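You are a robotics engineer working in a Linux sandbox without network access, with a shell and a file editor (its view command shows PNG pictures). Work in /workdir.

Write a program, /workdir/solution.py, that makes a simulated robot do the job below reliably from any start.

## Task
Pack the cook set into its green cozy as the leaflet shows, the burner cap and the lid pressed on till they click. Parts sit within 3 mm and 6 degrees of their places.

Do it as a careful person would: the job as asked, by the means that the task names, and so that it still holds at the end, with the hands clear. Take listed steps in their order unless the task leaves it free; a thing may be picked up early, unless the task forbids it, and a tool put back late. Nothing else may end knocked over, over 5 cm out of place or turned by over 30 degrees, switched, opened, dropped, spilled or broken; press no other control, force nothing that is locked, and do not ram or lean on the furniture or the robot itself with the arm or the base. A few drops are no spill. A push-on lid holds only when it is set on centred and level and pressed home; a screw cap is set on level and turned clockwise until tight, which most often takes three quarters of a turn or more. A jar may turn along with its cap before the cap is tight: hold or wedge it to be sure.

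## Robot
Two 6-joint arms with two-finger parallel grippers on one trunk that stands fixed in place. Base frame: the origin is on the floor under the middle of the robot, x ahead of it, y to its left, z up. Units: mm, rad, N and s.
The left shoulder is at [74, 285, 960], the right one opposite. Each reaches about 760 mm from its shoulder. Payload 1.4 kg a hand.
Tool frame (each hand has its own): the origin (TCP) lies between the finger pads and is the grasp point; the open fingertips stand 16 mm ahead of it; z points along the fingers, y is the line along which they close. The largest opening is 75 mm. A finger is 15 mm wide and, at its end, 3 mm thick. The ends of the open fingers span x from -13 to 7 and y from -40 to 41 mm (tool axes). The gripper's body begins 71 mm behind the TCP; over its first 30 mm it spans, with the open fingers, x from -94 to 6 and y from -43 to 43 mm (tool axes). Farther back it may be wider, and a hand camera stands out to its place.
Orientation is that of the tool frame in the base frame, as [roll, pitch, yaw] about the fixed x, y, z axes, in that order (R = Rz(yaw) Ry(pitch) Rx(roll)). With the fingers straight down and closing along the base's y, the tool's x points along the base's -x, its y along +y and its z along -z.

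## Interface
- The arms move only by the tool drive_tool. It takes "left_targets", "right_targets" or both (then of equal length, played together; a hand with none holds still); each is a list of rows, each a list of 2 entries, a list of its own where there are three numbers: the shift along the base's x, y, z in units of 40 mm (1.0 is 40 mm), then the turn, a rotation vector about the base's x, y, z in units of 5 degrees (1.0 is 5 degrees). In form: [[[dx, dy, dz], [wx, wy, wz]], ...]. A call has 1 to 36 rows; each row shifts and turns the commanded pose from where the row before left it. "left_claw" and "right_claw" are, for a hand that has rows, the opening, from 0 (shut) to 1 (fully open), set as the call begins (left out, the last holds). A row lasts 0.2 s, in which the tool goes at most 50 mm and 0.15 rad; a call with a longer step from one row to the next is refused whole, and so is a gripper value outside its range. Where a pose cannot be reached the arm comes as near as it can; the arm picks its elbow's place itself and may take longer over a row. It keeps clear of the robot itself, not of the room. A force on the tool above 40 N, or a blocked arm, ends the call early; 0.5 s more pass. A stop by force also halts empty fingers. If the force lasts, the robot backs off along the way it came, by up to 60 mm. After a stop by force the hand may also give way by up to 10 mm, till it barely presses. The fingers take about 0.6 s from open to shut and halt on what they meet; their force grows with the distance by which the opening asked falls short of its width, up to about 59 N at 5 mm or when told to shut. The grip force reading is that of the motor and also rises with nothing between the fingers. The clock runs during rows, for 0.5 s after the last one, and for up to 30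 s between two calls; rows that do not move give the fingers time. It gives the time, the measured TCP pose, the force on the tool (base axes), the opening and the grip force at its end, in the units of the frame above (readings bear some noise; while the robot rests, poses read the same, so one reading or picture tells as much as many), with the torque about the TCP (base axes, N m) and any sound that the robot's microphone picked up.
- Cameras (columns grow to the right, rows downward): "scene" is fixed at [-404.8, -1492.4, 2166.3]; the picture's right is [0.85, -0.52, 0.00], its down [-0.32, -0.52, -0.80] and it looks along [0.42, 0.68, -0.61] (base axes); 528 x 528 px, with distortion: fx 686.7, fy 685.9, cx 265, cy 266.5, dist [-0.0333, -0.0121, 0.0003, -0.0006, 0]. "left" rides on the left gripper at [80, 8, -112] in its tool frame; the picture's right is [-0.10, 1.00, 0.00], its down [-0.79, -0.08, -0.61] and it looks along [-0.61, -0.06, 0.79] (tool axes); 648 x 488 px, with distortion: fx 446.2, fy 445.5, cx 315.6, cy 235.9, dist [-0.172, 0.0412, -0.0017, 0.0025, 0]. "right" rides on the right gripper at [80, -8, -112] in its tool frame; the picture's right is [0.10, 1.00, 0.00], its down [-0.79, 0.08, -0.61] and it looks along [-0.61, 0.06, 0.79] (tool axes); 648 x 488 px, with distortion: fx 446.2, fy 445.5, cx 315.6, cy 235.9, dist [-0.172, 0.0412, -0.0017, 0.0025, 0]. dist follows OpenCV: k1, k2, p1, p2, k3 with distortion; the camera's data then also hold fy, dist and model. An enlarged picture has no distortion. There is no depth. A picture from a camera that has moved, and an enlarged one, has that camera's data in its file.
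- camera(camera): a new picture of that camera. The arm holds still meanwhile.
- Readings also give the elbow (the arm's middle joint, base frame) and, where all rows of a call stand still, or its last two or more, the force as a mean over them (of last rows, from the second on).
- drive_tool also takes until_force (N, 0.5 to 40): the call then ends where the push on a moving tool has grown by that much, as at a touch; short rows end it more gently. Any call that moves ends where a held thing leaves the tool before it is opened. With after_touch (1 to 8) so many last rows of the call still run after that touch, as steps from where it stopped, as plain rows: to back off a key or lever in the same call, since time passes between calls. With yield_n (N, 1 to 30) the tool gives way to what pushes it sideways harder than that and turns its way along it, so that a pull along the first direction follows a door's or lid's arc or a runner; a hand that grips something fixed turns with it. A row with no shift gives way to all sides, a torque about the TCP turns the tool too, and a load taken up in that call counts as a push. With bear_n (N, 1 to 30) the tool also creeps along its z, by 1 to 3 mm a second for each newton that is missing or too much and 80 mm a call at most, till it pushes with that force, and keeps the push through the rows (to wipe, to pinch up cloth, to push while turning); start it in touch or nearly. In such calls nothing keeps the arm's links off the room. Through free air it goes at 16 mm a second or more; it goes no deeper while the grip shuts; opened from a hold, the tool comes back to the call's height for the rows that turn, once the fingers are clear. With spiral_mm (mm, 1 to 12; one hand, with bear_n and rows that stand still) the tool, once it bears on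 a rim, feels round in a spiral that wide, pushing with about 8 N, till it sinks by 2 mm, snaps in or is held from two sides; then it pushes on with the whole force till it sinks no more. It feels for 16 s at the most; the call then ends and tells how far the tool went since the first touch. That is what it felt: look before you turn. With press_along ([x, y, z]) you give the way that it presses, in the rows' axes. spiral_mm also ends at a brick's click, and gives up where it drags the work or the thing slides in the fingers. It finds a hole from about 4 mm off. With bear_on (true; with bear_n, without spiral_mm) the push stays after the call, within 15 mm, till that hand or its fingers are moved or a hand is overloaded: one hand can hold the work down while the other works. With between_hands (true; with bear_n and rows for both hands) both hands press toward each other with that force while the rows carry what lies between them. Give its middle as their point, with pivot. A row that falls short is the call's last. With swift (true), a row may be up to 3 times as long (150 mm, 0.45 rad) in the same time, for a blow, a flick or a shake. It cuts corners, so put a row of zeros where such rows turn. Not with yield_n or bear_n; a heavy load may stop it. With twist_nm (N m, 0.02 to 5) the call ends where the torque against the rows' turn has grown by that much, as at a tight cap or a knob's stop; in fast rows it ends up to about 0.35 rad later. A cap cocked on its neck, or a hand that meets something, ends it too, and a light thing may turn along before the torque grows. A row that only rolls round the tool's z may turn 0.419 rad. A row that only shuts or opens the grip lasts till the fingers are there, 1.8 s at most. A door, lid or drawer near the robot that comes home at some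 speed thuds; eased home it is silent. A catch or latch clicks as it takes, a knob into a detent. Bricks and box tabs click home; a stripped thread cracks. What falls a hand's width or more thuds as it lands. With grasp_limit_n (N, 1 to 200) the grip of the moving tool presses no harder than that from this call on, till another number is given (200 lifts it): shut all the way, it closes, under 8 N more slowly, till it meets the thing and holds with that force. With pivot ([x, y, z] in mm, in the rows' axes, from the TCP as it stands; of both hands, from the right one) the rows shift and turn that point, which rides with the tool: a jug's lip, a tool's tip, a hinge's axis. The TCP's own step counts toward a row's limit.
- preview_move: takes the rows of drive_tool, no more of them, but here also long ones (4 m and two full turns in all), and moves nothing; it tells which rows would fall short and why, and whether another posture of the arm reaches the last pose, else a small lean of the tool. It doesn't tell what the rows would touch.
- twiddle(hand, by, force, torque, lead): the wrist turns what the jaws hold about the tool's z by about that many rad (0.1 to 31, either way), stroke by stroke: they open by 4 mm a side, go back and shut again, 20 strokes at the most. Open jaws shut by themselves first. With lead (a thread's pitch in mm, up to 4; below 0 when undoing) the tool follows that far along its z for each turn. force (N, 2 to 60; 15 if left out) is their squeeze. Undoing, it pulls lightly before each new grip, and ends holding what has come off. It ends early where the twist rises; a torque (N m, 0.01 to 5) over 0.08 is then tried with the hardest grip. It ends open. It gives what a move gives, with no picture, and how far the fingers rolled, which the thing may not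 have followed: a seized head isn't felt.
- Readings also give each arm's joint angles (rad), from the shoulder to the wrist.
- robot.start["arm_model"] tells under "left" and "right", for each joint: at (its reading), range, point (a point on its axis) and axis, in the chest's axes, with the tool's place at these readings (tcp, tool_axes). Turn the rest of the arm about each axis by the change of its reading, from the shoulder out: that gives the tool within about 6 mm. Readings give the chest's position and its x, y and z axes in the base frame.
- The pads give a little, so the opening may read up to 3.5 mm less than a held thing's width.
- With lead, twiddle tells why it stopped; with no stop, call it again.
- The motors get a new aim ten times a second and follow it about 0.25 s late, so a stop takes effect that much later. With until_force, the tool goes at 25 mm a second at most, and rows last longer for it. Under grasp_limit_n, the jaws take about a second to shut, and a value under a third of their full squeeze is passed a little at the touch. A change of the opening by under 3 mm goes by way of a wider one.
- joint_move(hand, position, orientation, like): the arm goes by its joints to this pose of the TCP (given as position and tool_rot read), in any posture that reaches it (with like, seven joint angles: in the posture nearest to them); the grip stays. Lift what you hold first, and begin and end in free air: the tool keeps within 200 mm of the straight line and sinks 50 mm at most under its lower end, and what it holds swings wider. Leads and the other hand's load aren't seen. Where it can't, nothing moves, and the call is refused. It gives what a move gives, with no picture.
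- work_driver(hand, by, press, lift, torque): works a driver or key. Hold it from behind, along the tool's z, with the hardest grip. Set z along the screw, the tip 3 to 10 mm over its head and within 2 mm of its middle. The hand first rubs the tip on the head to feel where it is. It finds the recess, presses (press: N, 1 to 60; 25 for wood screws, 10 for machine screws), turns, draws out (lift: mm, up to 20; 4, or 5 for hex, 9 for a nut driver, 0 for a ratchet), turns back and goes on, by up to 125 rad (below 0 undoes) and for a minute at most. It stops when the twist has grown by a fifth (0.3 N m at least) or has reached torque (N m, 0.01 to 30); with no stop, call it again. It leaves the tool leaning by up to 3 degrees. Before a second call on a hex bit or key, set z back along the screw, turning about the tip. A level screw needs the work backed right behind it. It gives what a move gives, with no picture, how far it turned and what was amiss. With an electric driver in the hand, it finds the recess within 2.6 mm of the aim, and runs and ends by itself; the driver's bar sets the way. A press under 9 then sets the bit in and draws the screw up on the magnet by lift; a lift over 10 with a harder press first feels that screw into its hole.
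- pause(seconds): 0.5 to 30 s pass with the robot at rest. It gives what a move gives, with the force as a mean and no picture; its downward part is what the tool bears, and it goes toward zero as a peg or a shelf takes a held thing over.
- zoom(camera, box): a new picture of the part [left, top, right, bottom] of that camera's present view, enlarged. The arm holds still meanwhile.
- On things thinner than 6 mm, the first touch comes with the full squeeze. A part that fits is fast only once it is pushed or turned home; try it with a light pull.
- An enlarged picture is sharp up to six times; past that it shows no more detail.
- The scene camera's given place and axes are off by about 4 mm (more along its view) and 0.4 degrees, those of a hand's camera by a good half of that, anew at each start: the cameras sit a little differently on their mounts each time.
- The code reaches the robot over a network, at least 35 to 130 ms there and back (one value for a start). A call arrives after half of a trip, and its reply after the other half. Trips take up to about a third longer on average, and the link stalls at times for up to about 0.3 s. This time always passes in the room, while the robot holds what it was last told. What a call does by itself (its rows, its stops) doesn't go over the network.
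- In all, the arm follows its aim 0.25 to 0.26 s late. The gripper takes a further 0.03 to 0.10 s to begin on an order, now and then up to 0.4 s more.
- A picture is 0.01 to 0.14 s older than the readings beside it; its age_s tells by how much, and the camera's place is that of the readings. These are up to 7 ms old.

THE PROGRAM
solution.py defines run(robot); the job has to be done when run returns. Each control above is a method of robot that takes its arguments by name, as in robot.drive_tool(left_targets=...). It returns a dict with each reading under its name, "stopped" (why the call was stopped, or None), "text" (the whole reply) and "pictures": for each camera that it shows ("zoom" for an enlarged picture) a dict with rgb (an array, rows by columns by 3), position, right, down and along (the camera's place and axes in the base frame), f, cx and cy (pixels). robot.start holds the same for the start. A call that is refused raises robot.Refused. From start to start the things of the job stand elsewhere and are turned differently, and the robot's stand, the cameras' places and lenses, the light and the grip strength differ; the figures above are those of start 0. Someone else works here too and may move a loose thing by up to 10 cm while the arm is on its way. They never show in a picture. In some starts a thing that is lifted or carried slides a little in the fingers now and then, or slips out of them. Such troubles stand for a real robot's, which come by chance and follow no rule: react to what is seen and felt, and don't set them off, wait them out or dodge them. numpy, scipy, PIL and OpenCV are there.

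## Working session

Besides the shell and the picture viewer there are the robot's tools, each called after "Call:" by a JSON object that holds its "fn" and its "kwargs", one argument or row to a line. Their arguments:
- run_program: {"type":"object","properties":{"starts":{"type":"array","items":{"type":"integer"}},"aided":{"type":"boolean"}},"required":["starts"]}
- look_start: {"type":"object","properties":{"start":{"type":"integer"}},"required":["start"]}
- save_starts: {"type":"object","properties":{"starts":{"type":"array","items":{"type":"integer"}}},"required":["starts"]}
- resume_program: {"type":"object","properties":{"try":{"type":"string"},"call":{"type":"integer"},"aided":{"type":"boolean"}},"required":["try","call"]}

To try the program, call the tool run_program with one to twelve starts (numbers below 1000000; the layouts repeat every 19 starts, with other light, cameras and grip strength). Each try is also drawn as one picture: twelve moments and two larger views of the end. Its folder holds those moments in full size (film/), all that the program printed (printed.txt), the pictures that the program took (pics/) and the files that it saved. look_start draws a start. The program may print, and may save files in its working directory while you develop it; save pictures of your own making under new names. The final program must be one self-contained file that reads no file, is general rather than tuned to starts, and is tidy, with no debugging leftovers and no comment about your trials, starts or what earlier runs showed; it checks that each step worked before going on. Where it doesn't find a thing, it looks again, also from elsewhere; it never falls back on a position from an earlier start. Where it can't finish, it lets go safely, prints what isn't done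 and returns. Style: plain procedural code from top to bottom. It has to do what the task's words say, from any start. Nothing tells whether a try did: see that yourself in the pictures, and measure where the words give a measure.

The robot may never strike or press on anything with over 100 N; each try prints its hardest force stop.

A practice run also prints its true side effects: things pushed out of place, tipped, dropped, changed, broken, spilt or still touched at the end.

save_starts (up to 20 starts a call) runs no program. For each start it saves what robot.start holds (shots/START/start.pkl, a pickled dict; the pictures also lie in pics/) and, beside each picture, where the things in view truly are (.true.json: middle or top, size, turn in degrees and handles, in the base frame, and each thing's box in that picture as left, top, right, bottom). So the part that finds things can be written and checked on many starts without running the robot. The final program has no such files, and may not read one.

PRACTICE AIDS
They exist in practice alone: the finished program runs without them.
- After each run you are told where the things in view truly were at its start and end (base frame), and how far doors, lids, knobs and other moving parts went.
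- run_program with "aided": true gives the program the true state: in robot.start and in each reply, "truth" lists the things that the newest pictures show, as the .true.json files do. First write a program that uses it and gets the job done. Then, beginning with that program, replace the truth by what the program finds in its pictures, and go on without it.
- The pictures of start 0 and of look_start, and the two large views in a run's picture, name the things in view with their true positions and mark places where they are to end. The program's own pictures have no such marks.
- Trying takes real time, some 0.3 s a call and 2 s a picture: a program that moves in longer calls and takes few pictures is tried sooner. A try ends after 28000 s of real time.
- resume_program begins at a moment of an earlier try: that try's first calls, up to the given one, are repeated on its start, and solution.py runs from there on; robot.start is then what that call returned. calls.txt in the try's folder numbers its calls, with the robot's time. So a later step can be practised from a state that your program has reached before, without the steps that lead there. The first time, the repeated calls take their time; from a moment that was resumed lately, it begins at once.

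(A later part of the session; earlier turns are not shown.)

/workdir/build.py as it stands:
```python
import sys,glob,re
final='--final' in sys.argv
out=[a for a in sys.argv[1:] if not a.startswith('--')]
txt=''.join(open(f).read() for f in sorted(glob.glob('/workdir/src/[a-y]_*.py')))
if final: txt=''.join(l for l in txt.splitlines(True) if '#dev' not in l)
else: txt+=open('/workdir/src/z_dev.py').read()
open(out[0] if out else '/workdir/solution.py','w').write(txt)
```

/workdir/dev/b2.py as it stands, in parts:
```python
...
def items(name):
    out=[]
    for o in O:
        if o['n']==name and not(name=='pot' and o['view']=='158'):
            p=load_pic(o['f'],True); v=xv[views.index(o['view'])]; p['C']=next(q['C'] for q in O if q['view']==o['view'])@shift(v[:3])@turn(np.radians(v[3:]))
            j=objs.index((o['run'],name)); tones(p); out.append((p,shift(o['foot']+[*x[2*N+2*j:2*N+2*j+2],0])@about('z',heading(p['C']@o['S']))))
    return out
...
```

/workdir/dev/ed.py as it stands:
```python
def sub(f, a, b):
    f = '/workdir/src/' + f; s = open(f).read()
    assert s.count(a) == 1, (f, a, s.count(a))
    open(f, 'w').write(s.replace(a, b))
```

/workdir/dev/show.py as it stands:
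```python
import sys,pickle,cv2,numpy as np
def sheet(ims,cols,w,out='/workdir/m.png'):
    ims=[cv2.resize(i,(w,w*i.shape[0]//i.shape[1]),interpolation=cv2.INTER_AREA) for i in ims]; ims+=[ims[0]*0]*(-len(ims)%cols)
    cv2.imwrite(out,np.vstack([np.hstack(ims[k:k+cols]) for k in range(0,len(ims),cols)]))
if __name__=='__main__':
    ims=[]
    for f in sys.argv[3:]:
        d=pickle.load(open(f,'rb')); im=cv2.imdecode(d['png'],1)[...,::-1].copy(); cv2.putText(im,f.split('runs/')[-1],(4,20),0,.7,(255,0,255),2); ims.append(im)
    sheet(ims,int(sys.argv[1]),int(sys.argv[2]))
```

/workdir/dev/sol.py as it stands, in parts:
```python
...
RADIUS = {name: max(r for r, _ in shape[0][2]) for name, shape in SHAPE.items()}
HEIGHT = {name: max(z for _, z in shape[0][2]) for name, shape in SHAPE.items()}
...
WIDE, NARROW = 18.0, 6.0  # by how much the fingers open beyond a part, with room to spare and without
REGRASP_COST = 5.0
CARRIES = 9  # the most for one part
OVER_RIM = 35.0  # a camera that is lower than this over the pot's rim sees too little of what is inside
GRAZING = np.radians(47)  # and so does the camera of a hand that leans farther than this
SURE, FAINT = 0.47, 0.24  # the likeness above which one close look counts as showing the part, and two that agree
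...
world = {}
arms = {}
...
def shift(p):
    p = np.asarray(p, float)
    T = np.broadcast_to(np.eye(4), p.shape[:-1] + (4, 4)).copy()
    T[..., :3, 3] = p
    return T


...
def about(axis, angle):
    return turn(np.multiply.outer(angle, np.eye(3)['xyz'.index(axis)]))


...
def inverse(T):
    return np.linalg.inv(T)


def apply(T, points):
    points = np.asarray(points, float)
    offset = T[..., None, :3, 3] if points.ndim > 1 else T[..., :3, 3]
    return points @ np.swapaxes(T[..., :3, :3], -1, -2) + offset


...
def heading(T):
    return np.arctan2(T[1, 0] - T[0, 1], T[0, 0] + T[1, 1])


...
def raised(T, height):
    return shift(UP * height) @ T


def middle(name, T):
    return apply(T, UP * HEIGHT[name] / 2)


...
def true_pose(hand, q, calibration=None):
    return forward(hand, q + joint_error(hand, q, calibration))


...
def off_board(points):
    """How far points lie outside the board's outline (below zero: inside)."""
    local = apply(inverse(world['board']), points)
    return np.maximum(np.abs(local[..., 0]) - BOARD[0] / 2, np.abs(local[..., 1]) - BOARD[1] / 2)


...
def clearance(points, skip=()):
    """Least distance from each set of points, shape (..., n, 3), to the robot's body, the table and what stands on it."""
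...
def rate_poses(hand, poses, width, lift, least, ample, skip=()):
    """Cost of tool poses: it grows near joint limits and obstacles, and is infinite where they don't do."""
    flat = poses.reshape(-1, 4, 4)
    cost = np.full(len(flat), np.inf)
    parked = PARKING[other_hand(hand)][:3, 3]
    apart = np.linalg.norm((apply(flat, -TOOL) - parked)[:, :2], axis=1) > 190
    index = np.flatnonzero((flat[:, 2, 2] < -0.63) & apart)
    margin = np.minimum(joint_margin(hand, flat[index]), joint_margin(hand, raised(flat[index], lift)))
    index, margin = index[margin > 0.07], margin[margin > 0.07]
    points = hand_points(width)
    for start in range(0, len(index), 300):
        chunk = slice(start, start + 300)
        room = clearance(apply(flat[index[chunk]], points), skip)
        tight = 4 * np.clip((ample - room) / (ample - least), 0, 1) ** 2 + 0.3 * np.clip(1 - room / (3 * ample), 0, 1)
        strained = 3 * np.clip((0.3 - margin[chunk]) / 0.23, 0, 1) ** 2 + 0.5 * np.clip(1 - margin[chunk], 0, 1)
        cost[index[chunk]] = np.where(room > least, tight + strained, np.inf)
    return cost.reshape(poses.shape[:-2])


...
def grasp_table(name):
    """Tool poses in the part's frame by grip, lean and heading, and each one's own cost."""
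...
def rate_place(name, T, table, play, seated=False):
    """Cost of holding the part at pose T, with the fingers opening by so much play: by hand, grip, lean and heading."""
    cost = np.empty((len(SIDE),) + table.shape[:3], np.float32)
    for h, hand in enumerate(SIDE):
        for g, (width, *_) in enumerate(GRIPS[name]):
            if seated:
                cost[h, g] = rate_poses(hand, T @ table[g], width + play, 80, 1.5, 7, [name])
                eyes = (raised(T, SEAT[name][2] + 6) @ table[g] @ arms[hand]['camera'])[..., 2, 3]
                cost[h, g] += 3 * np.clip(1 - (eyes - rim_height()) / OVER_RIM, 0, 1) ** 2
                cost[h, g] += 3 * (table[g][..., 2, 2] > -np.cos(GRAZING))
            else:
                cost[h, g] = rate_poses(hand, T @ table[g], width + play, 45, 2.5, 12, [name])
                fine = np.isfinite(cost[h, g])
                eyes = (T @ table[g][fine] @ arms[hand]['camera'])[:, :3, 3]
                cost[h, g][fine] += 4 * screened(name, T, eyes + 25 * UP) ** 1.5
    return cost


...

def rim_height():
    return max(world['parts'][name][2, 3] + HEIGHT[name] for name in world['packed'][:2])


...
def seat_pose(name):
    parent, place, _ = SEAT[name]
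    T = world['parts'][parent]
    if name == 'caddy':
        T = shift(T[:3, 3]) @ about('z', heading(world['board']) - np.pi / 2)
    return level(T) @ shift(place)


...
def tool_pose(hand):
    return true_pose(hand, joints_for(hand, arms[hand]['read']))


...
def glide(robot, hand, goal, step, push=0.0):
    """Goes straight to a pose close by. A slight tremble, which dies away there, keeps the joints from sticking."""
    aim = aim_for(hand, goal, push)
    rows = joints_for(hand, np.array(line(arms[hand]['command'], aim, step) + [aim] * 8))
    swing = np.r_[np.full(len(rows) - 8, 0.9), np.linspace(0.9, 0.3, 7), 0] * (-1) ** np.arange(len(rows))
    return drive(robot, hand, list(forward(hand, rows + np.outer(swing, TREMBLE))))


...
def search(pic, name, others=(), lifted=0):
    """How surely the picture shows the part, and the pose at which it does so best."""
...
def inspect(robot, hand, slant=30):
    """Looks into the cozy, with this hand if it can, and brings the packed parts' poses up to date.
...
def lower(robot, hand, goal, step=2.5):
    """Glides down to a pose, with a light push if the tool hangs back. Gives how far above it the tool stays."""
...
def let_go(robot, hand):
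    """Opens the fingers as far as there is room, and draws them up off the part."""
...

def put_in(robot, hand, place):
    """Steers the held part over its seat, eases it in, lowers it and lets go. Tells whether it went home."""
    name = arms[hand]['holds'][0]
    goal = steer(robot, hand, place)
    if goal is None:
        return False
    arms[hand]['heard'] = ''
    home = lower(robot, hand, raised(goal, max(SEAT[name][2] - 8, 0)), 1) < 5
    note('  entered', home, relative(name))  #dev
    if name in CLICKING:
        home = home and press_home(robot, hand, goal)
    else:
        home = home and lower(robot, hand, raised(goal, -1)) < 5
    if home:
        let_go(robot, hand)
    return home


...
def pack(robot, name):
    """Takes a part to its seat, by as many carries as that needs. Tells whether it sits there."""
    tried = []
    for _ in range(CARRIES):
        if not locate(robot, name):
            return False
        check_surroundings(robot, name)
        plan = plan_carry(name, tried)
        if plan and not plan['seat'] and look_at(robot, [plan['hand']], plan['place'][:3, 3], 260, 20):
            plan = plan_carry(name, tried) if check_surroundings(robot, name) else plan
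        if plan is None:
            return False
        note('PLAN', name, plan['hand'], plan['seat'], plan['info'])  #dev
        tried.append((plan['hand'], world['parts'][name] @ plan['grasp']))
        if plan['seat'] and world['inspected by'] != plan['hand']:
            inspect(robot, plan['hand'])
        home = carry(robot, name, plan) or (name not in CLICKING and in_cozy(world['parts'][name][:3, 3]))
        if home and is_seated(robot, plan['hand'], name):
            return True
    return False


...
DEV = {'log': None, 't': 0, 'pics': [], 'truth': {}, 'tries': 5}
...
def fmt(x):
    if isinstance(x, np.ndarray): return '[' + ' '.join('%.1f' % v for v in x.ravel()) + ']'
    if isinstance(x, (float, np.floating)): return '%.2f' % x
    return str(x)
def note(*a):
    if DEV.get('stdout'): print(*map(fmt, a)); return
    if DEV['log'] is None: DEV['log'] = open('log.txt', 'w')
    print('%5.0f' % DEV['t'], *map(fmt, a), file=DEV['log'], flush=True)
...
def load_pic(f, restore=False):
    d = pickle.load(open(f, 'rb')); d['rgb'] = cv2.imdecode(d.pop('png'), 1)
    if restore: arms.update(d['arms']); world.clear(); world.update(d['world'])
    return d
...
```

```bash
cd /workdir; awk '$1>=440 && $1<=700' runs/028_start56/log.txt | grep -v "settle\|packed" | cut -c1-150 | head -120
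```

```text
  442 inspect left 67 TRUE pot-cozy [1.0 0.0] est [0.0 0.0]
  442 seated? burner 68 0.85 miss [0.2 -0.5 0.6] 0.57 yaw -179.9 TRUE [0.0 -1.0 0.0] t0
  450 confirm cap right 69 0.66 [-15.3 -15.3 -1.5] tilt 13.3/14 
  450 PLAN cap right True g0 lean 50 cost 10.4 (pick 2.0 put 8.5)
  460 inspect right 71 TRUE pot-cozy [1.0 0.0] est [0.0 0.0]
  466   approach 72 0.90 7.27 0.75 moved [0.7 -1.3 0.0] [-0.1 -0.1 -0.1]
  469   approach 73 0.92 7.32 0.36 moved [0.0 0.7 -0.0] [-0.1 -0.0 -0.0]
  473     lag [-0.4 -0.4 -0.8]
  474   grip width 44.00 off [0.3 -0.9 -0.9]
  476   held 74 0.76 0.76 moved [0.7 0.3 -1.1] [0.3 0.3 -0.4]
  476   heading 355.00 2.74
  485   held 75 0.72 0.73 moved [0.1 -0.4 3.9] [-0.9 4.5 1.3]
  485   steer 75 0.00 h 42.92 miss [2.5 1.1 -5.4] 5.20 TRUE [0.0 -1.0 40.2] t1
  489   held 76 0.73 0.73 moved [-4.0 2.0 6.0] [0.2 -0.7 -0.3]
  489   steer 76 0.00 h 42.92 miss [4.2 7.1 1.3] 0.81 TRUE [-1.0 -2.0 46.2] t5
  493   held 77 0.75 0.75 moved [-1.4 0.4 2.5] [-0.1 -0.3 0.1]
  493   steer 77 0.00 h 42.92 miss [2.4 3.3 2.6] 0.46 TRUE [-4.0 -8.0 48.2] t4
  496   held 78 0.73 0.73 moved [0.7 -0.5 -1.4] [0.3 -0.1 -0.4]
  496   steer 78 0.00 h 42.92 miss [-0.5 -1.9 -2.7] 0.38 TRUE [-6.0 -12.0 43.2] t4
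  500   steer 79 0.00 h 14 miss [0.9 2.8 3.1] 0.47 TRUE [-3.0 -9.0 19.2] t4
  503   steer 80 0.00 h 14 miss [1.1 0.9 2.5] 0.66 TRUE [-4.0 -10.0 19.2] t4
  505   steer 81 0.00 h 14 miss [1.1 0.5 2.6] 0.43 TRUE [-4.0 -10.0 19.2] t4
  510     lag [5.0 2.9 16.0]
  518     lag [5.4 4.7 15.0]
  524     lag [5.6 4.2 13.8]
  529   entered False TRUE [-4.0 -6.0 8.2] t4
  535   held 82 0.67 0.67 moved [-0.7 0.4 1.0] [-0.1 -0.2 0.1]
  535   heading 0.00 inf
  543   held 83 0.68 0.68 moved [-0.4 0.2 0.7] [-0.0 -0.2 0.0]
  563 confirm cap right 84 0.68 [-14.4 -16.9 -1.7] tilt 18.6/19 
  563 PLAN cap right True g1 lean 50 cost 10.3 (pick 3.9 put 6.5)
  573 inspect right 86 TRUE pot-cozy [1.0 -1.0] est [0.0 0.0]
  578   approach 87 0.69 7.05 0.46 moved [-0.3 -0.1 -0.1] [-2.0 -0.7 -0.2]
  582   approach 88 0.60 7.15 0.19 moved [-0.5 2.2 0.3] [-0.9 -0.1 -0.0]
  585     lag [-0.3 0.1 -1.6]
  587   grip width 44.10 off [-1.0 0.7 -1.3]
  588   held 89 0.70 0.71 moved [-1.4 0.1 -0.8] [1.2 -0.3 -1.6]
  588   heading 355.00 4.25
  598   held 90 0.78 0.78 moved [-0.1 -0.1 0.2] [-0.0 0.0 0.0]
  598   steer 90 0.00 h 42.69 miss [1.7 1.4 0.2] 0.47 TRUE [2.0 1.0 43.2] t0
  601   steer 91 0.00 h 14 miss [0.3 -0.3 0.6] 0.17 TRUE [2.0 -2.0 15.2] t0
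  607     lag [3.2 3.7 8.4]
  614     lag [2.8 1.5 6.4]
  620     lag [2.5 2.3 4.9]
  625   entered True TRUE [6.0 1.0 8.2] t1
  630   press 6 [1.3 1.4 3.2] [0.8 -0.3 -0.1]
  635 REPLY right stopped in row 20 (right hand): the arm was blocked; the commanded pose is now the measured one {'stopped in row 20 (right hand)': '
  642   held 92 0.72 0.72 moved [-1.8 0.3 2.8] [-0.1 1.7 0.2]
  642   heading 0.00 inf
  649   held 93 0.76 0.76 moved [1.1 -0.1 -1.7] [-0.0 0.6 0.1]
  674 confirm cap right 94 0.73 [-14.3 -17.0 -0.9] tilt 17.7/18 
  683 PLAN cap right False g1 lean 10 cost 10.0 (pick 0.9 put 0.4)
  690   approach 97 0.90 7.47 0.87 moved [-0.5 -0.1 -1.3] [0.5 0.3 0.1]
  698   approach 98 0.82 7.25 0.80 moved [0.1 1.2 -0.5] [-0.5 -0.1 -0.0]
```

```bash
cd /workdir; export OMP_NUM_THREADS=1; cat dev/v.py; python3 dev/v.py 028_start56 3 1500 74 75r 75 76 77 78
```

```text
"""python3 dev/v.py run cols width n n n : pictures with the believed poses after they were taken"""
import sys; sys.path.insert(0,'/workdir/dev')
from sol import *
from show import sheet
import glob,os
run=glob.glob('/workdir/runs/'+sys.argv[1])[0]; ims=[]
for n in sys.argv[4:]:
    raw=n.endswith('r'); n=int(n.rstrip('r')); p=load_pic(f'{run}/p/{n:03d}.pkl',True)
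    f=f'{run}/p/{n+1:03d}.pkl'; items=[]
    if os.path.exists(f) and not raw:
        holds=arms[p['hand']]['holds']; q=load_pic(f,True); a=arms[p['hand']]
        if not(holds and a['holds']): a['holds']=holds
        items=[(SHAPE[k],T,screens(p,[k],T[:3,3])) for k,T in world['parts'].items() if not(a['holds'] and k==a['holds'][0])]
        if a['holds']: T=true_pose(p['hand'],p['joints'])@a['holds'][1]; items.append((SHAPE[a['holds'][0]],T,screens(p,[a['holds'][0]],T[:3,3])))
    im=draw(p,items); cv2.putText(im,str(n),(4,24),0,.9,(255,0,255),2); ims.append(im)
sheet(ims,int(sys.argv[2]),int(sys.argv[3]))
```

View /workdir/m.png

```text
read_image /workdir/m.png failed: ret.returncode=1, ret.stderr=b'convert: the picture is 4500x2258 pixels; each side may be at most 4096\n'
```

```bash
cd /workdir; export OMP_NUM_THREADS=1; python3 dev/v.py 028_start56 3 600 74 75r 75 76 77 78
```

```text
(no output)
```

View /workdir/m.png

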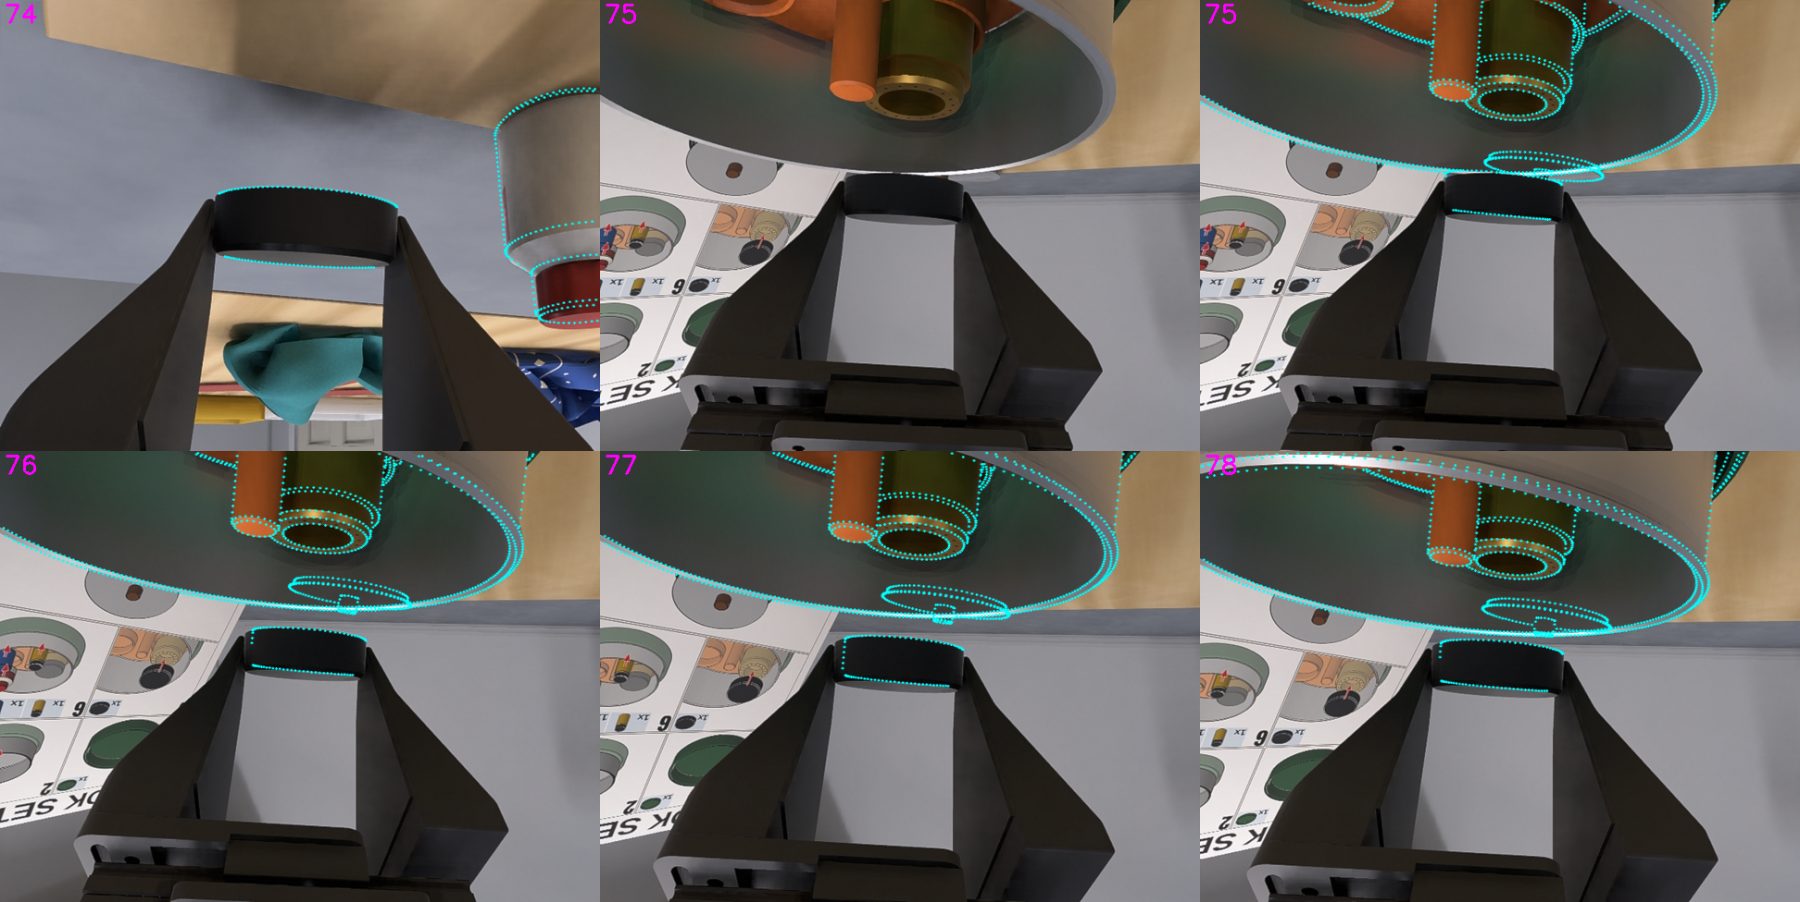

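```bash
cd /workdir; cat > dev/s11.py <<'E'
import glob,re,sys,collections
st=collections.defaultdict(lambda:[0,0,[]])
for f in sorted(sum([glob.glob('/workdir/runs/%s_start*/log.txt'%r) for r in sys.argv[1:]],[])):
    L=open(f).read().split('\n'); idx=[i for i,l in enumerate(L) if ' PLAN ' in l]
    for a,b in zip(idx,idx[1:]+[len(L)]):
        m=re.search(r'PLAN (.*) (left|right) (True|False) g(\d) lean (-?\d+)',L[a])
        if m[3]!='True': continue
        seg='\n'.join(L[a:b]); nxt=L[b] if b<len(L) else ''
        trouble=('entered False' in seg) or ('PLAN '+m[1]+' ' in nxt) or seg.count(' heading ')>1
        k=(m[1],int(m[5])); st[k][0]+=1; st[k][1]+=trouble
        if trouble: st[k][2].append(f.split('/')[3].replace('_start','.')+'@'+L[a].split()[0]+('L' if 'LOST' in seg else '')+('' if ' grip ' in seg else 'P')+('E' if 'entered False' in seg else ''))
for n in ['pot','caddy','burner','cap','match case','measure','flask','lid']:
    print(n,' '.join('%d:%d/%d'%(k[1],v[1],v[0]) for k,v in sorted(st.items()) if k[0]==n))
    print('     ',' '.join('%d:%s'%(k[1],x) for k,v in sorted(st.items()) if k[0]==n for x in v[2]))
E
python3 dev/s11.py 026 027 028
```

```text
pot 20:0/14 25:0/14 30:1/7
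      30:027.28@180P
caddy 10:0/4 15:0/4 20:0/3 25:0/6 30:0/5 35:1/9 40:0/4
      35:027.38@307P
burner 5:0/2 10:0/2 30:0/4 35:0/12 40:0/8 45:0/5
      
cap -20:0/1 -15:0/1 0:0/2 15:0/2 20:0/7 25:0/4 30:1/5 35:0/5 40:1/3 45:1/3 50:2/5
      30:026.34@371P 40:027.37@488L 45:028.45@397P 50:028.56@450E 50:028.56@563
match case 10:0/3 15:1/10 20:0/6 25:0/11 30:0/2
      15:028.43@446E
measure -5:0/1 5:0/5 10:0/3 15:0/2 35:0/7 40:0/11 45:0/3 50:2/2
      50:026.23@510E 50:026.23@681E
flask 20:0/2 25:0/3 30:0/2 35:0/7 40:0/9 45:0/2 50:0/7
      
lid 20:0/5 25:0/2 30:1/12 35:2/8 40:0/5 50:4/6
      30:028.47@638L 35:027.24@718L 35:027.24@753E 50:027.37@876 50:027.37@990 50:027.37@1040 50:028.56@1133
```

```bash
cd /workdir; awk '$1>=1125' runs/028_start56/log.txt | grep -v "settle" | cut -c1-150 | head -60; echo ======; awk '$1>=440 && $1<=520' runs/028_start43/log.txt | grep -v "settle" | cut -c1-150; echo =====;  awk '$1>=390 && $1<=440' runs/028_start45/log.txt | grep -v "settle" | cut -c1-150
```

```text
 1133 confirm lid left 161 0.65 [13.2 -17.8 -2.3] tilt 5.7/6 
 1133 PLAN lid left True g0 lean 50 cost 4.5 (pick 1.4 put 3.1)
 1138    packed 163 0.83 4725.79 [-0.3 1.3 0.1]
 1138 inspect left 163 TRUE pot-cozy [0.0 -1.0] est [0.0 0.0]
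 1143   approach 164 0.73 6.51 0.66 moved [0.3 -0.6 -1.4] [-0.1 0.3 -0.0]
 1149   approach 165 0.59 11.58 0.39 moved [0.4 -1.4 0.1] [0.1 -0.2 0.0]
 1153     lag [1.3 0.3 3.4]
 1156     lag [-1.1 -0.2 -1.2]
 1162   grip width 20.50 off [4.1 -0.7 0.8]
 1163   held 166 0.54 0.54 moved [-0.4 0.2 -0.1] [0.0 0.8 -0.0]
 1163   heading 0.00 inf
 1168   held 167 0.54 0.54 moved [0.0 0.0 -0.1] [-0.1 0.0 0.1]
 1190 confirm lid left 168 0.65 [11.8 -19.7 -2.4] tilt 5.3/6 
 1190 PLAN lid left True g0 lean 50 cost 6.4 (pick 3.3 put 3.1)
 1194   approach 170 0.78 6.72 0.70 moved [2.4 -0.6 -1.8] [-0.1 0.4 0.0]
 1198   approach 171 0.61 11.80 0.41 moved [-0.5 2.0 0.1] [0.0 -0.1 0.0]
 1202     lag [1.2 -1.3 -1.0]
 1204   grip width 20.60 off [0.1 1.6 -1.2]
 1205   held 172 0.53 0.53 moved [-0.3 0.3 -0.3] [-0.1 0.5 0.2]
 1205   heading 0.00 0.10
 1211   past [-25.0 43.3 10.0] -27.80
 1215    packed 174 0.85 1177.13 [-0.3 1.2 0.1]
 1220   held 175 0.52 0.52 moved [-0.1 0.1 0.4] [-0.0 -0.0 0.0]
 1220    packed 175 0.82 1017.04 [0.3 -0.4 -0.1]
 1220   steer 175 0.00 h 21.19 miss [-1.8 2.5 -5.9] 0.90 TRUE [-2.0 3.0 15.4] t1
 1225   held 176 0.50 0.50 moved [0.1 -0.0 -0.1] [0.0 0.0 -0.0]
 1225    packed 176 0.85 969.03 [0.2 1.3 -0.0]
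 1225   steer 176 0.00 h 21.19 miss [-0.8 -0.0 -0.1] 0.35 TRUE [-1.0 0.0 21.4] t1
 1230    packed 177 0.81 1022.66 [-0.1 -0.4 -0.1]
 1230   steer 177 0.00 h 13 miss [1.0 -0.3 0.7] 0.18 TRUE [1.0 0.0 13.4] t1
 1233    packed 178 0.80 981.71 [-0.2 -1.8 0.3]
 1233   steer 178 0.00 h 13 miss [-0.6 1.0 -0.8] 0.21 TRUE [-1.0 2.0 12.4] t0
 1238     lag [1.5 -0.3 3.0]
 1244     lag [1.1 -0.3 2.3]
 1247   entered True TRUE [0.0 0.0 3.4] t1
 1252   press 6 [-0.1 -1.2 0.7] [-0.2 0.0 -0.0]
 1256   press 11 [-0.9 -0.9 -0.8] [-0.3 -0.1 -0.0]
 1260 REPLY left stopped in row 17 (left hand): the arm was blocked; the commanded pose is now the measured one {'heard': 'snap', 'stopped in row 17 (
 1271    packed 179 0.78 2061.08 [2.0 0.7 0.3]
 1271 inspect left 179 TRUE pot-cozy [0.0 0.0] est [0.0 0.0]
 1271 seated? lid 180 0.79 miss [0.8 -0.3 0.6] 0.38 yaw -60.0 TRUE [0.0 0.0 1.4] t0
======
  442    packed 70 0.82 4327.57 [1.8 -0.7 -0.1]
  442 inspect right 70 TRUE pot-cozy [1.0 -1.0] est [0.0 0.0]
  442 seated? cap 71 0.69 miss [-0.5 -0.2 0.7] 0.19 yaw -34.6 TRUE [0.0 0.0 0.2] t0
  446 confirm match case right 72 0.74 [-4.9 3.2 0.7] tilt 0.3/0 
  446 PLAN match case left True g0 lean 15 cost 0.7 (pick 0.1 put 0.5)
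  456    packed 74 0.81 4558.40 [-1.2 0.5 -0.4]
  456 inspect left 74 TRUE pot-cozy [1.0 -1.0] est [0.0 0.0]
  460   approach 75 0.79 25.19 0.72 moved [-0.3 -3.5 0.7] [-0.3 -0.1 0.0]
  464   approach 76 0.81 24.77 0.73 moved [0.3 0.9 -0.2] [-0.1 -0.1 0.0]
  467     lag [-0.7 -1.4 2.7]
  470     lag [-4.3 4.6 -6.7]
  474   grip width 20.50 off [0.2 0.4 0.7]
  476   held 77 0.85 0.85 moved [-0.3 0.4 -0.1] [-0.4 -0.1 0.1]
  476   heading 5.00 0.47
  483   held 78 0.85 0.85 moved [0.3 -0.1 -0.3] [0.0 0.0 -0.0]
  483    packed 78 0.82 3538.06 [0.5 1.5 0.2]
  483   steer 78 0.00 h 72.94 miss [-1.5 -0.2 -3.5] 0.37 TRUE [-0.8 0.3 69.5] t0
  487    packed 79 0.77 2811.57 [-0.3 0.1 -0.1]
  487   steer 79 0.00 h 18 miss [1.3 -0.7 3.0] 0.43 TRUE [2.2 -0.7 21.5] t1
  490    packed 80 0.76 2746.57 [0.4 0.2 0.1]
  490   steer 80 0.00 h 18 miss [-1.5 0.3 -0.6] 0.22 TRUE [-0.8 0.3 17.5] t0
  493    packed 81 0.76 2780.66 [-0.3 -0.0 -0.5]
  493   steer 81 0.00 h 18 miss [0.4 0.0 0.5] 0.05 TRUE [1.2 0.3 18.5] t0
  498     lag [3.0 -2.3 8.2]
  502     lag [2.5 -4.2 7.9]
  506     lag [3.2 -2.7 6.8]
  510   entered False TRUE [4.2 -2.7 12.5] t1
  517   held 82 0.82 0.82 moved [-0.2 -0.1 0.3] [0.1 0.0 -0.0]
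  517   heading 5.00 0.47
=====
  392    packed 63 0.80 3863.77 [-1.6 0.9 1.1]
  392 inspect right 63 TRUE pot-cozy [1.0 -1.0] est [0.0 0.0]
  392 seated? burner 64 0.84 miss [0.0 -0.6 0.5] 0.15 yaw 129.4 TRUE [0.4 1.0 0.0] t0
  397 confirm cap right 65 0.77 [-7.4 -9.5 -2.7] tilt 22.8/23 
  397 PLAN cap right True g1 lean 45 cost 4.0 (pick 1.6 put 2.4)
  404   approach 67 0.64 7.32 0.34 moved [15.6 -27.7 -26.0] [8.9 4.0 1.7]
  411 confirm cap right 68 0.76 [-7.3 -9.0 -3.0] tilt 22.8/23 
  411 PLAN cap right True g1 lean 45 cost 6.0 (pick 3.6 put 2.4)
  419   approach 70 0.70 7.06 0.53 moved [-0.7 2.1 -0.5] [-1.6 -0.7 -0.2]
  422   approach 71 0.89 7.20 0.50 moved [0.4 -1.1 0.4] [1.4 1.1 0.4]
  426     lag [-0.7 -0.8 -0.6]
  427   grip width 44.00 off [1.1 0.5 -0.3]
  429   held 72 0.93 0.93 moved [-0.1 0.0 -0.7] [-0.2 0.4 0.2]
  429   heading 350.00 2.09
  437   held 73 0.78 0.78 moved [-0.1 -0.0 -0.0] [-0.1 -0.3 0.1]
  437    packed 73 0.84 1289.46 [-0.2 -0.2 -1.7]
  437   steer 73 0.00 h 43.19 miss [-0.6 -1.1 -1.9] 0.21 TRUE [0.0 -1.0 41.2] t0
```

```bash
cd /workdir; export OMP_NUM_THREADS=1; cat dev/ed.py; cat > dev/e29.py <<'E'
import sys; sys.path.insert(0,'/workdir/dev')
from ed import sub
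sub('a_core.py', "CARRIES = 9  # the most for one part\n", "CARRIES = 9  # the most for one part\nSLIDE = 35.0  # by how much a cozy that stands too far off is drawn nearer\n")
sub('b_plan.py', "(flat[:, 2, 2] < -0.63)", "(flat[:, 2, 2] < -0.59)")
sub('b_plan.py', "cost[h, g] += 3 * (table[g][..., 2, 2] > -np.cos(GRAZING))", "cost[h, g] += 6 * (table[g][..., 2, 2] > -np.cos(GRAZING))")
sub('b_plan.py', '''def rim_height():''', '''def plan_slide(hand, tool):
    """The step by which the hand that holds the pot in the cozy is to slide both, for the burner's well to come
    within easy reach. It is zero if the well is so already, or if there is no room."""
    known, table, best = world['parts'], grasp_table('burner')[0], (np.inf, np.zeros(3))
    for step in [np.zeros(3), *apply(about('z', np.radians(np.arange(-45, 46, 15))), [-SLIDE, 0, 0])]:
        cozy = shift(step) @ known['cozy']
        room = min([-off_board(cozy[:3, 3])] + [np.linalg.norm((middle(name, T) - cozy[:3, 3])[:2]) - RADIUS[name] - HEIGHT[name] / 4
                                                for name, T in known.items() if name != 'cozy']) - RADIUS['cozy']
        world['parts'] = dict(known, cozy=cozy)
        cost = 0.0 if not step.any() else 2.5 + 3 * (room < 20) + rate_poses(hand, shift([step]) @ tool, WIDE, 80, 1.5, 7)[0]
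        for name in ('pot', 'caddy'):
            world['parts'][name] = seat_pose(name)
        cost += rate_place('burner', seat_pose('burner'), table, NARROW, seated=True).min()
        world['parts'] = known
        note('  slide', step, room, cost)  #dev
        if cost < best[0] and (room > 0 or not step.any()):
            best = cost, step
        if best[0] < 3:
            break
    return best[1]


def rim_height():''')
sub('h_act.py', '''def put_in(robot, hand, place):''', '''def draw_near(robot, hand, goal):
    """Slides a cozy that stands too far off a little nearer, by the pot that is still held in it."""
    step = plan_slide(hand, goal)
    if step.any():
        glide(robot, hand, raised(goal, 4), 2)
        glide(robot, hand, shift(step) @ raised(goal, 4), 1.5)
        lower(robot, hand, shift(step) @ raised(goal, -1))
        world['parts']['cozy'] = shift((tool_pose(hand) - goal)[:3, 3] * [1, 1, 0]) @ world['parts']['cozy']
        note('SLID', step, (tool_pose(hand) - goal)[:3, 3])  #dev


def put_in(robot, hand, place):''')
sub('h_act.py', '''    if home:
        let_go(robot, hand)
    return home''', '''    if home and name == 'pot':
        draw_near(robot, hand, goal)
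    if home:
        let_go(robot, hand)
    return home''')
sub('h_act.py', '''        if plan is None:
            return False
        note('PLAN\'''', '''        if plan is None:
            note('NO PLAN', name)  #dev
            inspect(robot, 'left')
            continue
        note('PLAN\'''')
E
python3 dev/e29.py; python3 build.py dev/sol.py; cat > dev/s12.py <<'E'
import sys,glob,time; sys.path.insert(0,'/workdir/dev')
import sol; from sol import *
for run in sys.argv[1:]:
    fs=sorted(glob.glob('/workdir/runs/%s/p/*.pkl'%run)); last=None
    for f in fs[20:60]:
        d=pickle.load(open(f,'rb')); h=d['arms'][d['hand']]['holds']
        if h and h[0]=='pot': last=f
    d=load_pic(last,True); DEV['stdout']=True; hand=d['hand']; held=arms[hand]['holds'][1]
    now=true_pose(hand,d['joints'])@held; seat=seat_pose('pot'); goal=seat@about('z',heading(now)-heading(seat))@inverse(held)
    t=time.time(); print(run,hand,fmt(world['parts']['cozy'][:3,3]),'->',fmt(plan_slide(hand,goal)),'%.1fs'%(time.time()-t))
E
python3 dev/s12.py 028_start75 028_start56 027_start37 028_start45 026_start26 028_start57 027_start38 028_start59 028_start54
```

```text
def sub(f, a, b):
    f = '/workdir/src/' + f; s = open(f).read()
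    assert s.count(a) == 1, (f, a, s.count(a))
    open(f, 'w').write(s.replace(a, b))
  slide [0.0 0.0 0.0] 40.49 5.36
  slide [-24.7 24.7 0.0] 25.99 4.59
  slide [-30.3 17.5 0.0] 34.98 4.20
  slide [-33.8 9.1 0.0] 44.08 4.08
  slide [-35.0 0.0 0.0] 52.70 4.16
  slide [-33.8 -9.1 0.0] 60.36 3.55
  slide [-30.3 -17.5 0.0] 66.70 3.46
  slide [-24.7 -24.7 0.0] 67.51 3.47
028_start75 left [557.8 115.9 749.3] -> [-30.3 -17.5 0.0] 0.5s
  slide [0.0 0.0 0.0] 41.55 5.46
  slide [-24.7 24.7 0.0] 27.15 4.78
  slide [-30.3 17.5 0.0] 36.15 4.37
  slide [-33.8 9.1 0.0] 45.25 4.24
  slide [-35.0 0.0 0.0] 53.86 3.92
  slide [-33.8 -9.1 0.0] 61.51 3.46
  slide [-30.3 -17.5 0.0] 67.84 3.45
  slide [-24.7 -24.7 0.0] 68.29 3.47
028_start56 left [557.8 113.1 747.8] -> [-30.3 -17.5 0.0] 0.5s
  slide [0.0 0.0 0.0] 40.86 5.42
  slide [-24.7 24.7 0.0] 25.98 4.63
  slide [-30.3 17.5 0.0] 34.95 4.24
  slide [-33.8 9.1 0.0] 44.06 4.11
  slide [-35.0 0.0 0.0] 52.71 4.20
  slide [-33.8 -9.1 0.0] 60.42 3.53
  slide [-30.3 -17.5 0.0] 66.83 3.46
  slide [-24.7 -24.7 0.0] 66.61 3.47
027_start37 left [558.7 115.5 745.8] -> [-30.3 -17.5 0.0] 0.5s
  slide [0.0 0.0 0.0] 36.47 1.45
028_start45 left [552.4 73.3 747.7] -> [0.0 0.0 0.0] 0.0s
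  slide [0.0 0.0 0.0] 36.38 1.62
026_start26 left [552.8 73.1 747.3] -> [0.0 0.0 0.0] 0.0s
  slide [0.0 0.0 0.0] 38.23 0.60
028_start57 left [550.7 28.0 747.7] -> [0.0 0.0 0.0] 0.0s
  slide [0.0 0.0 0.0] 39.03 0.61
027_start38 left [551.8 27.6 750.4] -> [0.0 0.0 0.0] 0.0s
  slide [0.0 0.0 0.0] 31.14 0.51
028_start59 left [492.9 84.3 754.8] -> [0.0 0.0 0.0] 0.1s
  slide [0.0 0.0 0.0] 45.02 0.26
028_start54 right [504.7 -76.0 748.3] -> [0.0 0.0 0.0] 0.1s
```

```bash
cd /workdir; export OMP_NUM_THREADS=1; cat > dev/e29b.py <<'E'
import sys,re; sys.path.insert(0,'/workdir/dev')
from ed import sub
s=open('/workdir/src/b_plan.py').read(); a=s.index('def plan_slide'); b=s.index('def rim_height')
sub('b_plan.py', s[a:b], '''def burner_reach(cozy):
    """The cost of seating the burner if the cozy stood here, or a little farther off."""
    known = world['parts']
    world['parts'] = {'cozy': shift([8, 0, 0]) @ cozy}
    for name in ('pot', 'caddy'):
        world['parts'][name] = seat_pose(name)
    cost = rate_place('burner', seat_pose('burner'), grasp_table('burner')[0], NARROW, seated=True).min()
    world['parts'] = known
    return cost


def plan_slide(hand, tool):
    """The step by which the hand that holds the pot in the cozy is to slide both, for the burner's well to come
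    within easy reach. None if it is so already, or if there is no room."""
    cozy = world['parts']['cozy']
    steps = apply(about('z', np.radians(np.arange(-45, 46, 15))), [-SLIDE, 0, 0])
    angles = np.linspace(0, 2 * np.pi, 48, endpoint=False)
    wall = apply(shift(steps) @ cozy, [(RADIUS['cozy'] * np.cos(a), RADIUS['cozy'] * np.sin(a), 10) for a in angles])
    room = np.minimum(clearance(wall, ['cozy']), -off_board(wall.reshape(-1, 3)).reshape(len(steps), -1).max(1))
    costs = rate_poses(hand, shift(steps) @ tool, WIDE, 80, 1.5, 7, ['cozy']) + np.where(room > 3, 2 * (room < 20), np.inf)
    costs += [burner_reach(shift(step) @ cozy) for step in steps]
    note('  slide', burner_reach(cozy), room, costs)  #dev
    return steps[costs.argmin()] if costs.min() + 2 < burner_reach(cozy) else None


''')
sub('h_act.py', "    if step.any():\n", "    if step is not None:\n")
E
python3 dev/e29b.py; python3 build.py dev/sol.py; sed -i "s/fmt(plan_slide(hand,goal))/fmt(plan_slide(hand,goal))/" dev/s12.py; python3 dev/s12.py 028_start75 028_start56 027_start37 028_start45 026_start26 028_start57 027_start38 028_start59 028_start54 028_start55
```

```text
  slide inf [23.0 23.0 23.0 23.0 23.0 23.0 23.0] [2.9 2.5 2.2 2.4 2.4 1.6 1.8]
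028_start75 left [557.8 115.9 749.3] -> [-30.3 -17.5 0.0] 0.4s
  slide inf [23.6 23.6 23.6 23.6 23.6 23.6 23.6] [3.1 2.7 2.5 2.6 1.7 1.2 1.3]
028_start56 left [557.8 113.1 747.8] -> [-30.3 -17.5 0.0] 0.4s
  slide inf [22.4 22.4 22.4 22.4 22.4 22.4 22.4] [3.0 2.5 2.3 2.4 2.3 1.6 1.7]
027_start37 left [558.7 115.5 745.8] -> [-30.3 -17.5 0.0] 0.4s
  slide 6.76 [25.7 25.7 25.7 25.7 25.7 23.2 17.9] [1.6 0.8 0.8 0.7 0.7 0.7 2.7]
028_start45 left [552.4 73.3 747.7] -> [-33.8 -9.1 0.0] 0.3s
  slide 6.76 [22.1 22.1 22.1 22.1 22.1 22.1 17.8] [1.7 0.8 0.8 0.7 0.7 0.7 2.7]
026_start26 left [552.8 73.1 747.3] -> [-33.8 -9.1 0.0] 0.3s
  slide 0.64 [25.0 19.3 16.4 16.9 19.7 25.5 25.5] [0.8 2.7 2.7 2.6 2.6 0.6 0.7]
028_start57 left [550.7 28.0 747.7] -> None 0.3s
  slide 0.65 [25.7 20.1 17.2 17.7 20.5 26.7 27.9] [0.8 0.7 2.7 2.7 0.6 0.7 0.7]
027_start38 left [551.8 27.6 750.4] -> None 0.3s
  slide 0.52 [27.5 24.1 17.2 12.5 10.8 12.5 11.6] [0.6 0.5 2.5 2.5 2.5 2.5 2.5]
028_start59 left [492.9 84.3 754.8] -> None 0.7s
  slide 0.26 [24.0 24.0 24.0 24.0 24.0 24.0 24.0] [0.3 0.3 0.3 0.3 0.3 0.3 0.3]
028_start54 right [504.7 -76.0 748.3] -> None 0.5s
  slide 0.46 [26.5 18.8 12.2 7.1 5.3 7.3 11.1] [0.5 2.5 2.5 2.5 2.4 2.4 2.4]
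028_start55 left [452.1 125.1 748.6] -> None 0.6s
```

```bash
cd /workdir; python3 build.py; rm -rf dev/src_029; cp -r src dev/src_029
```

```text
(no output)
```

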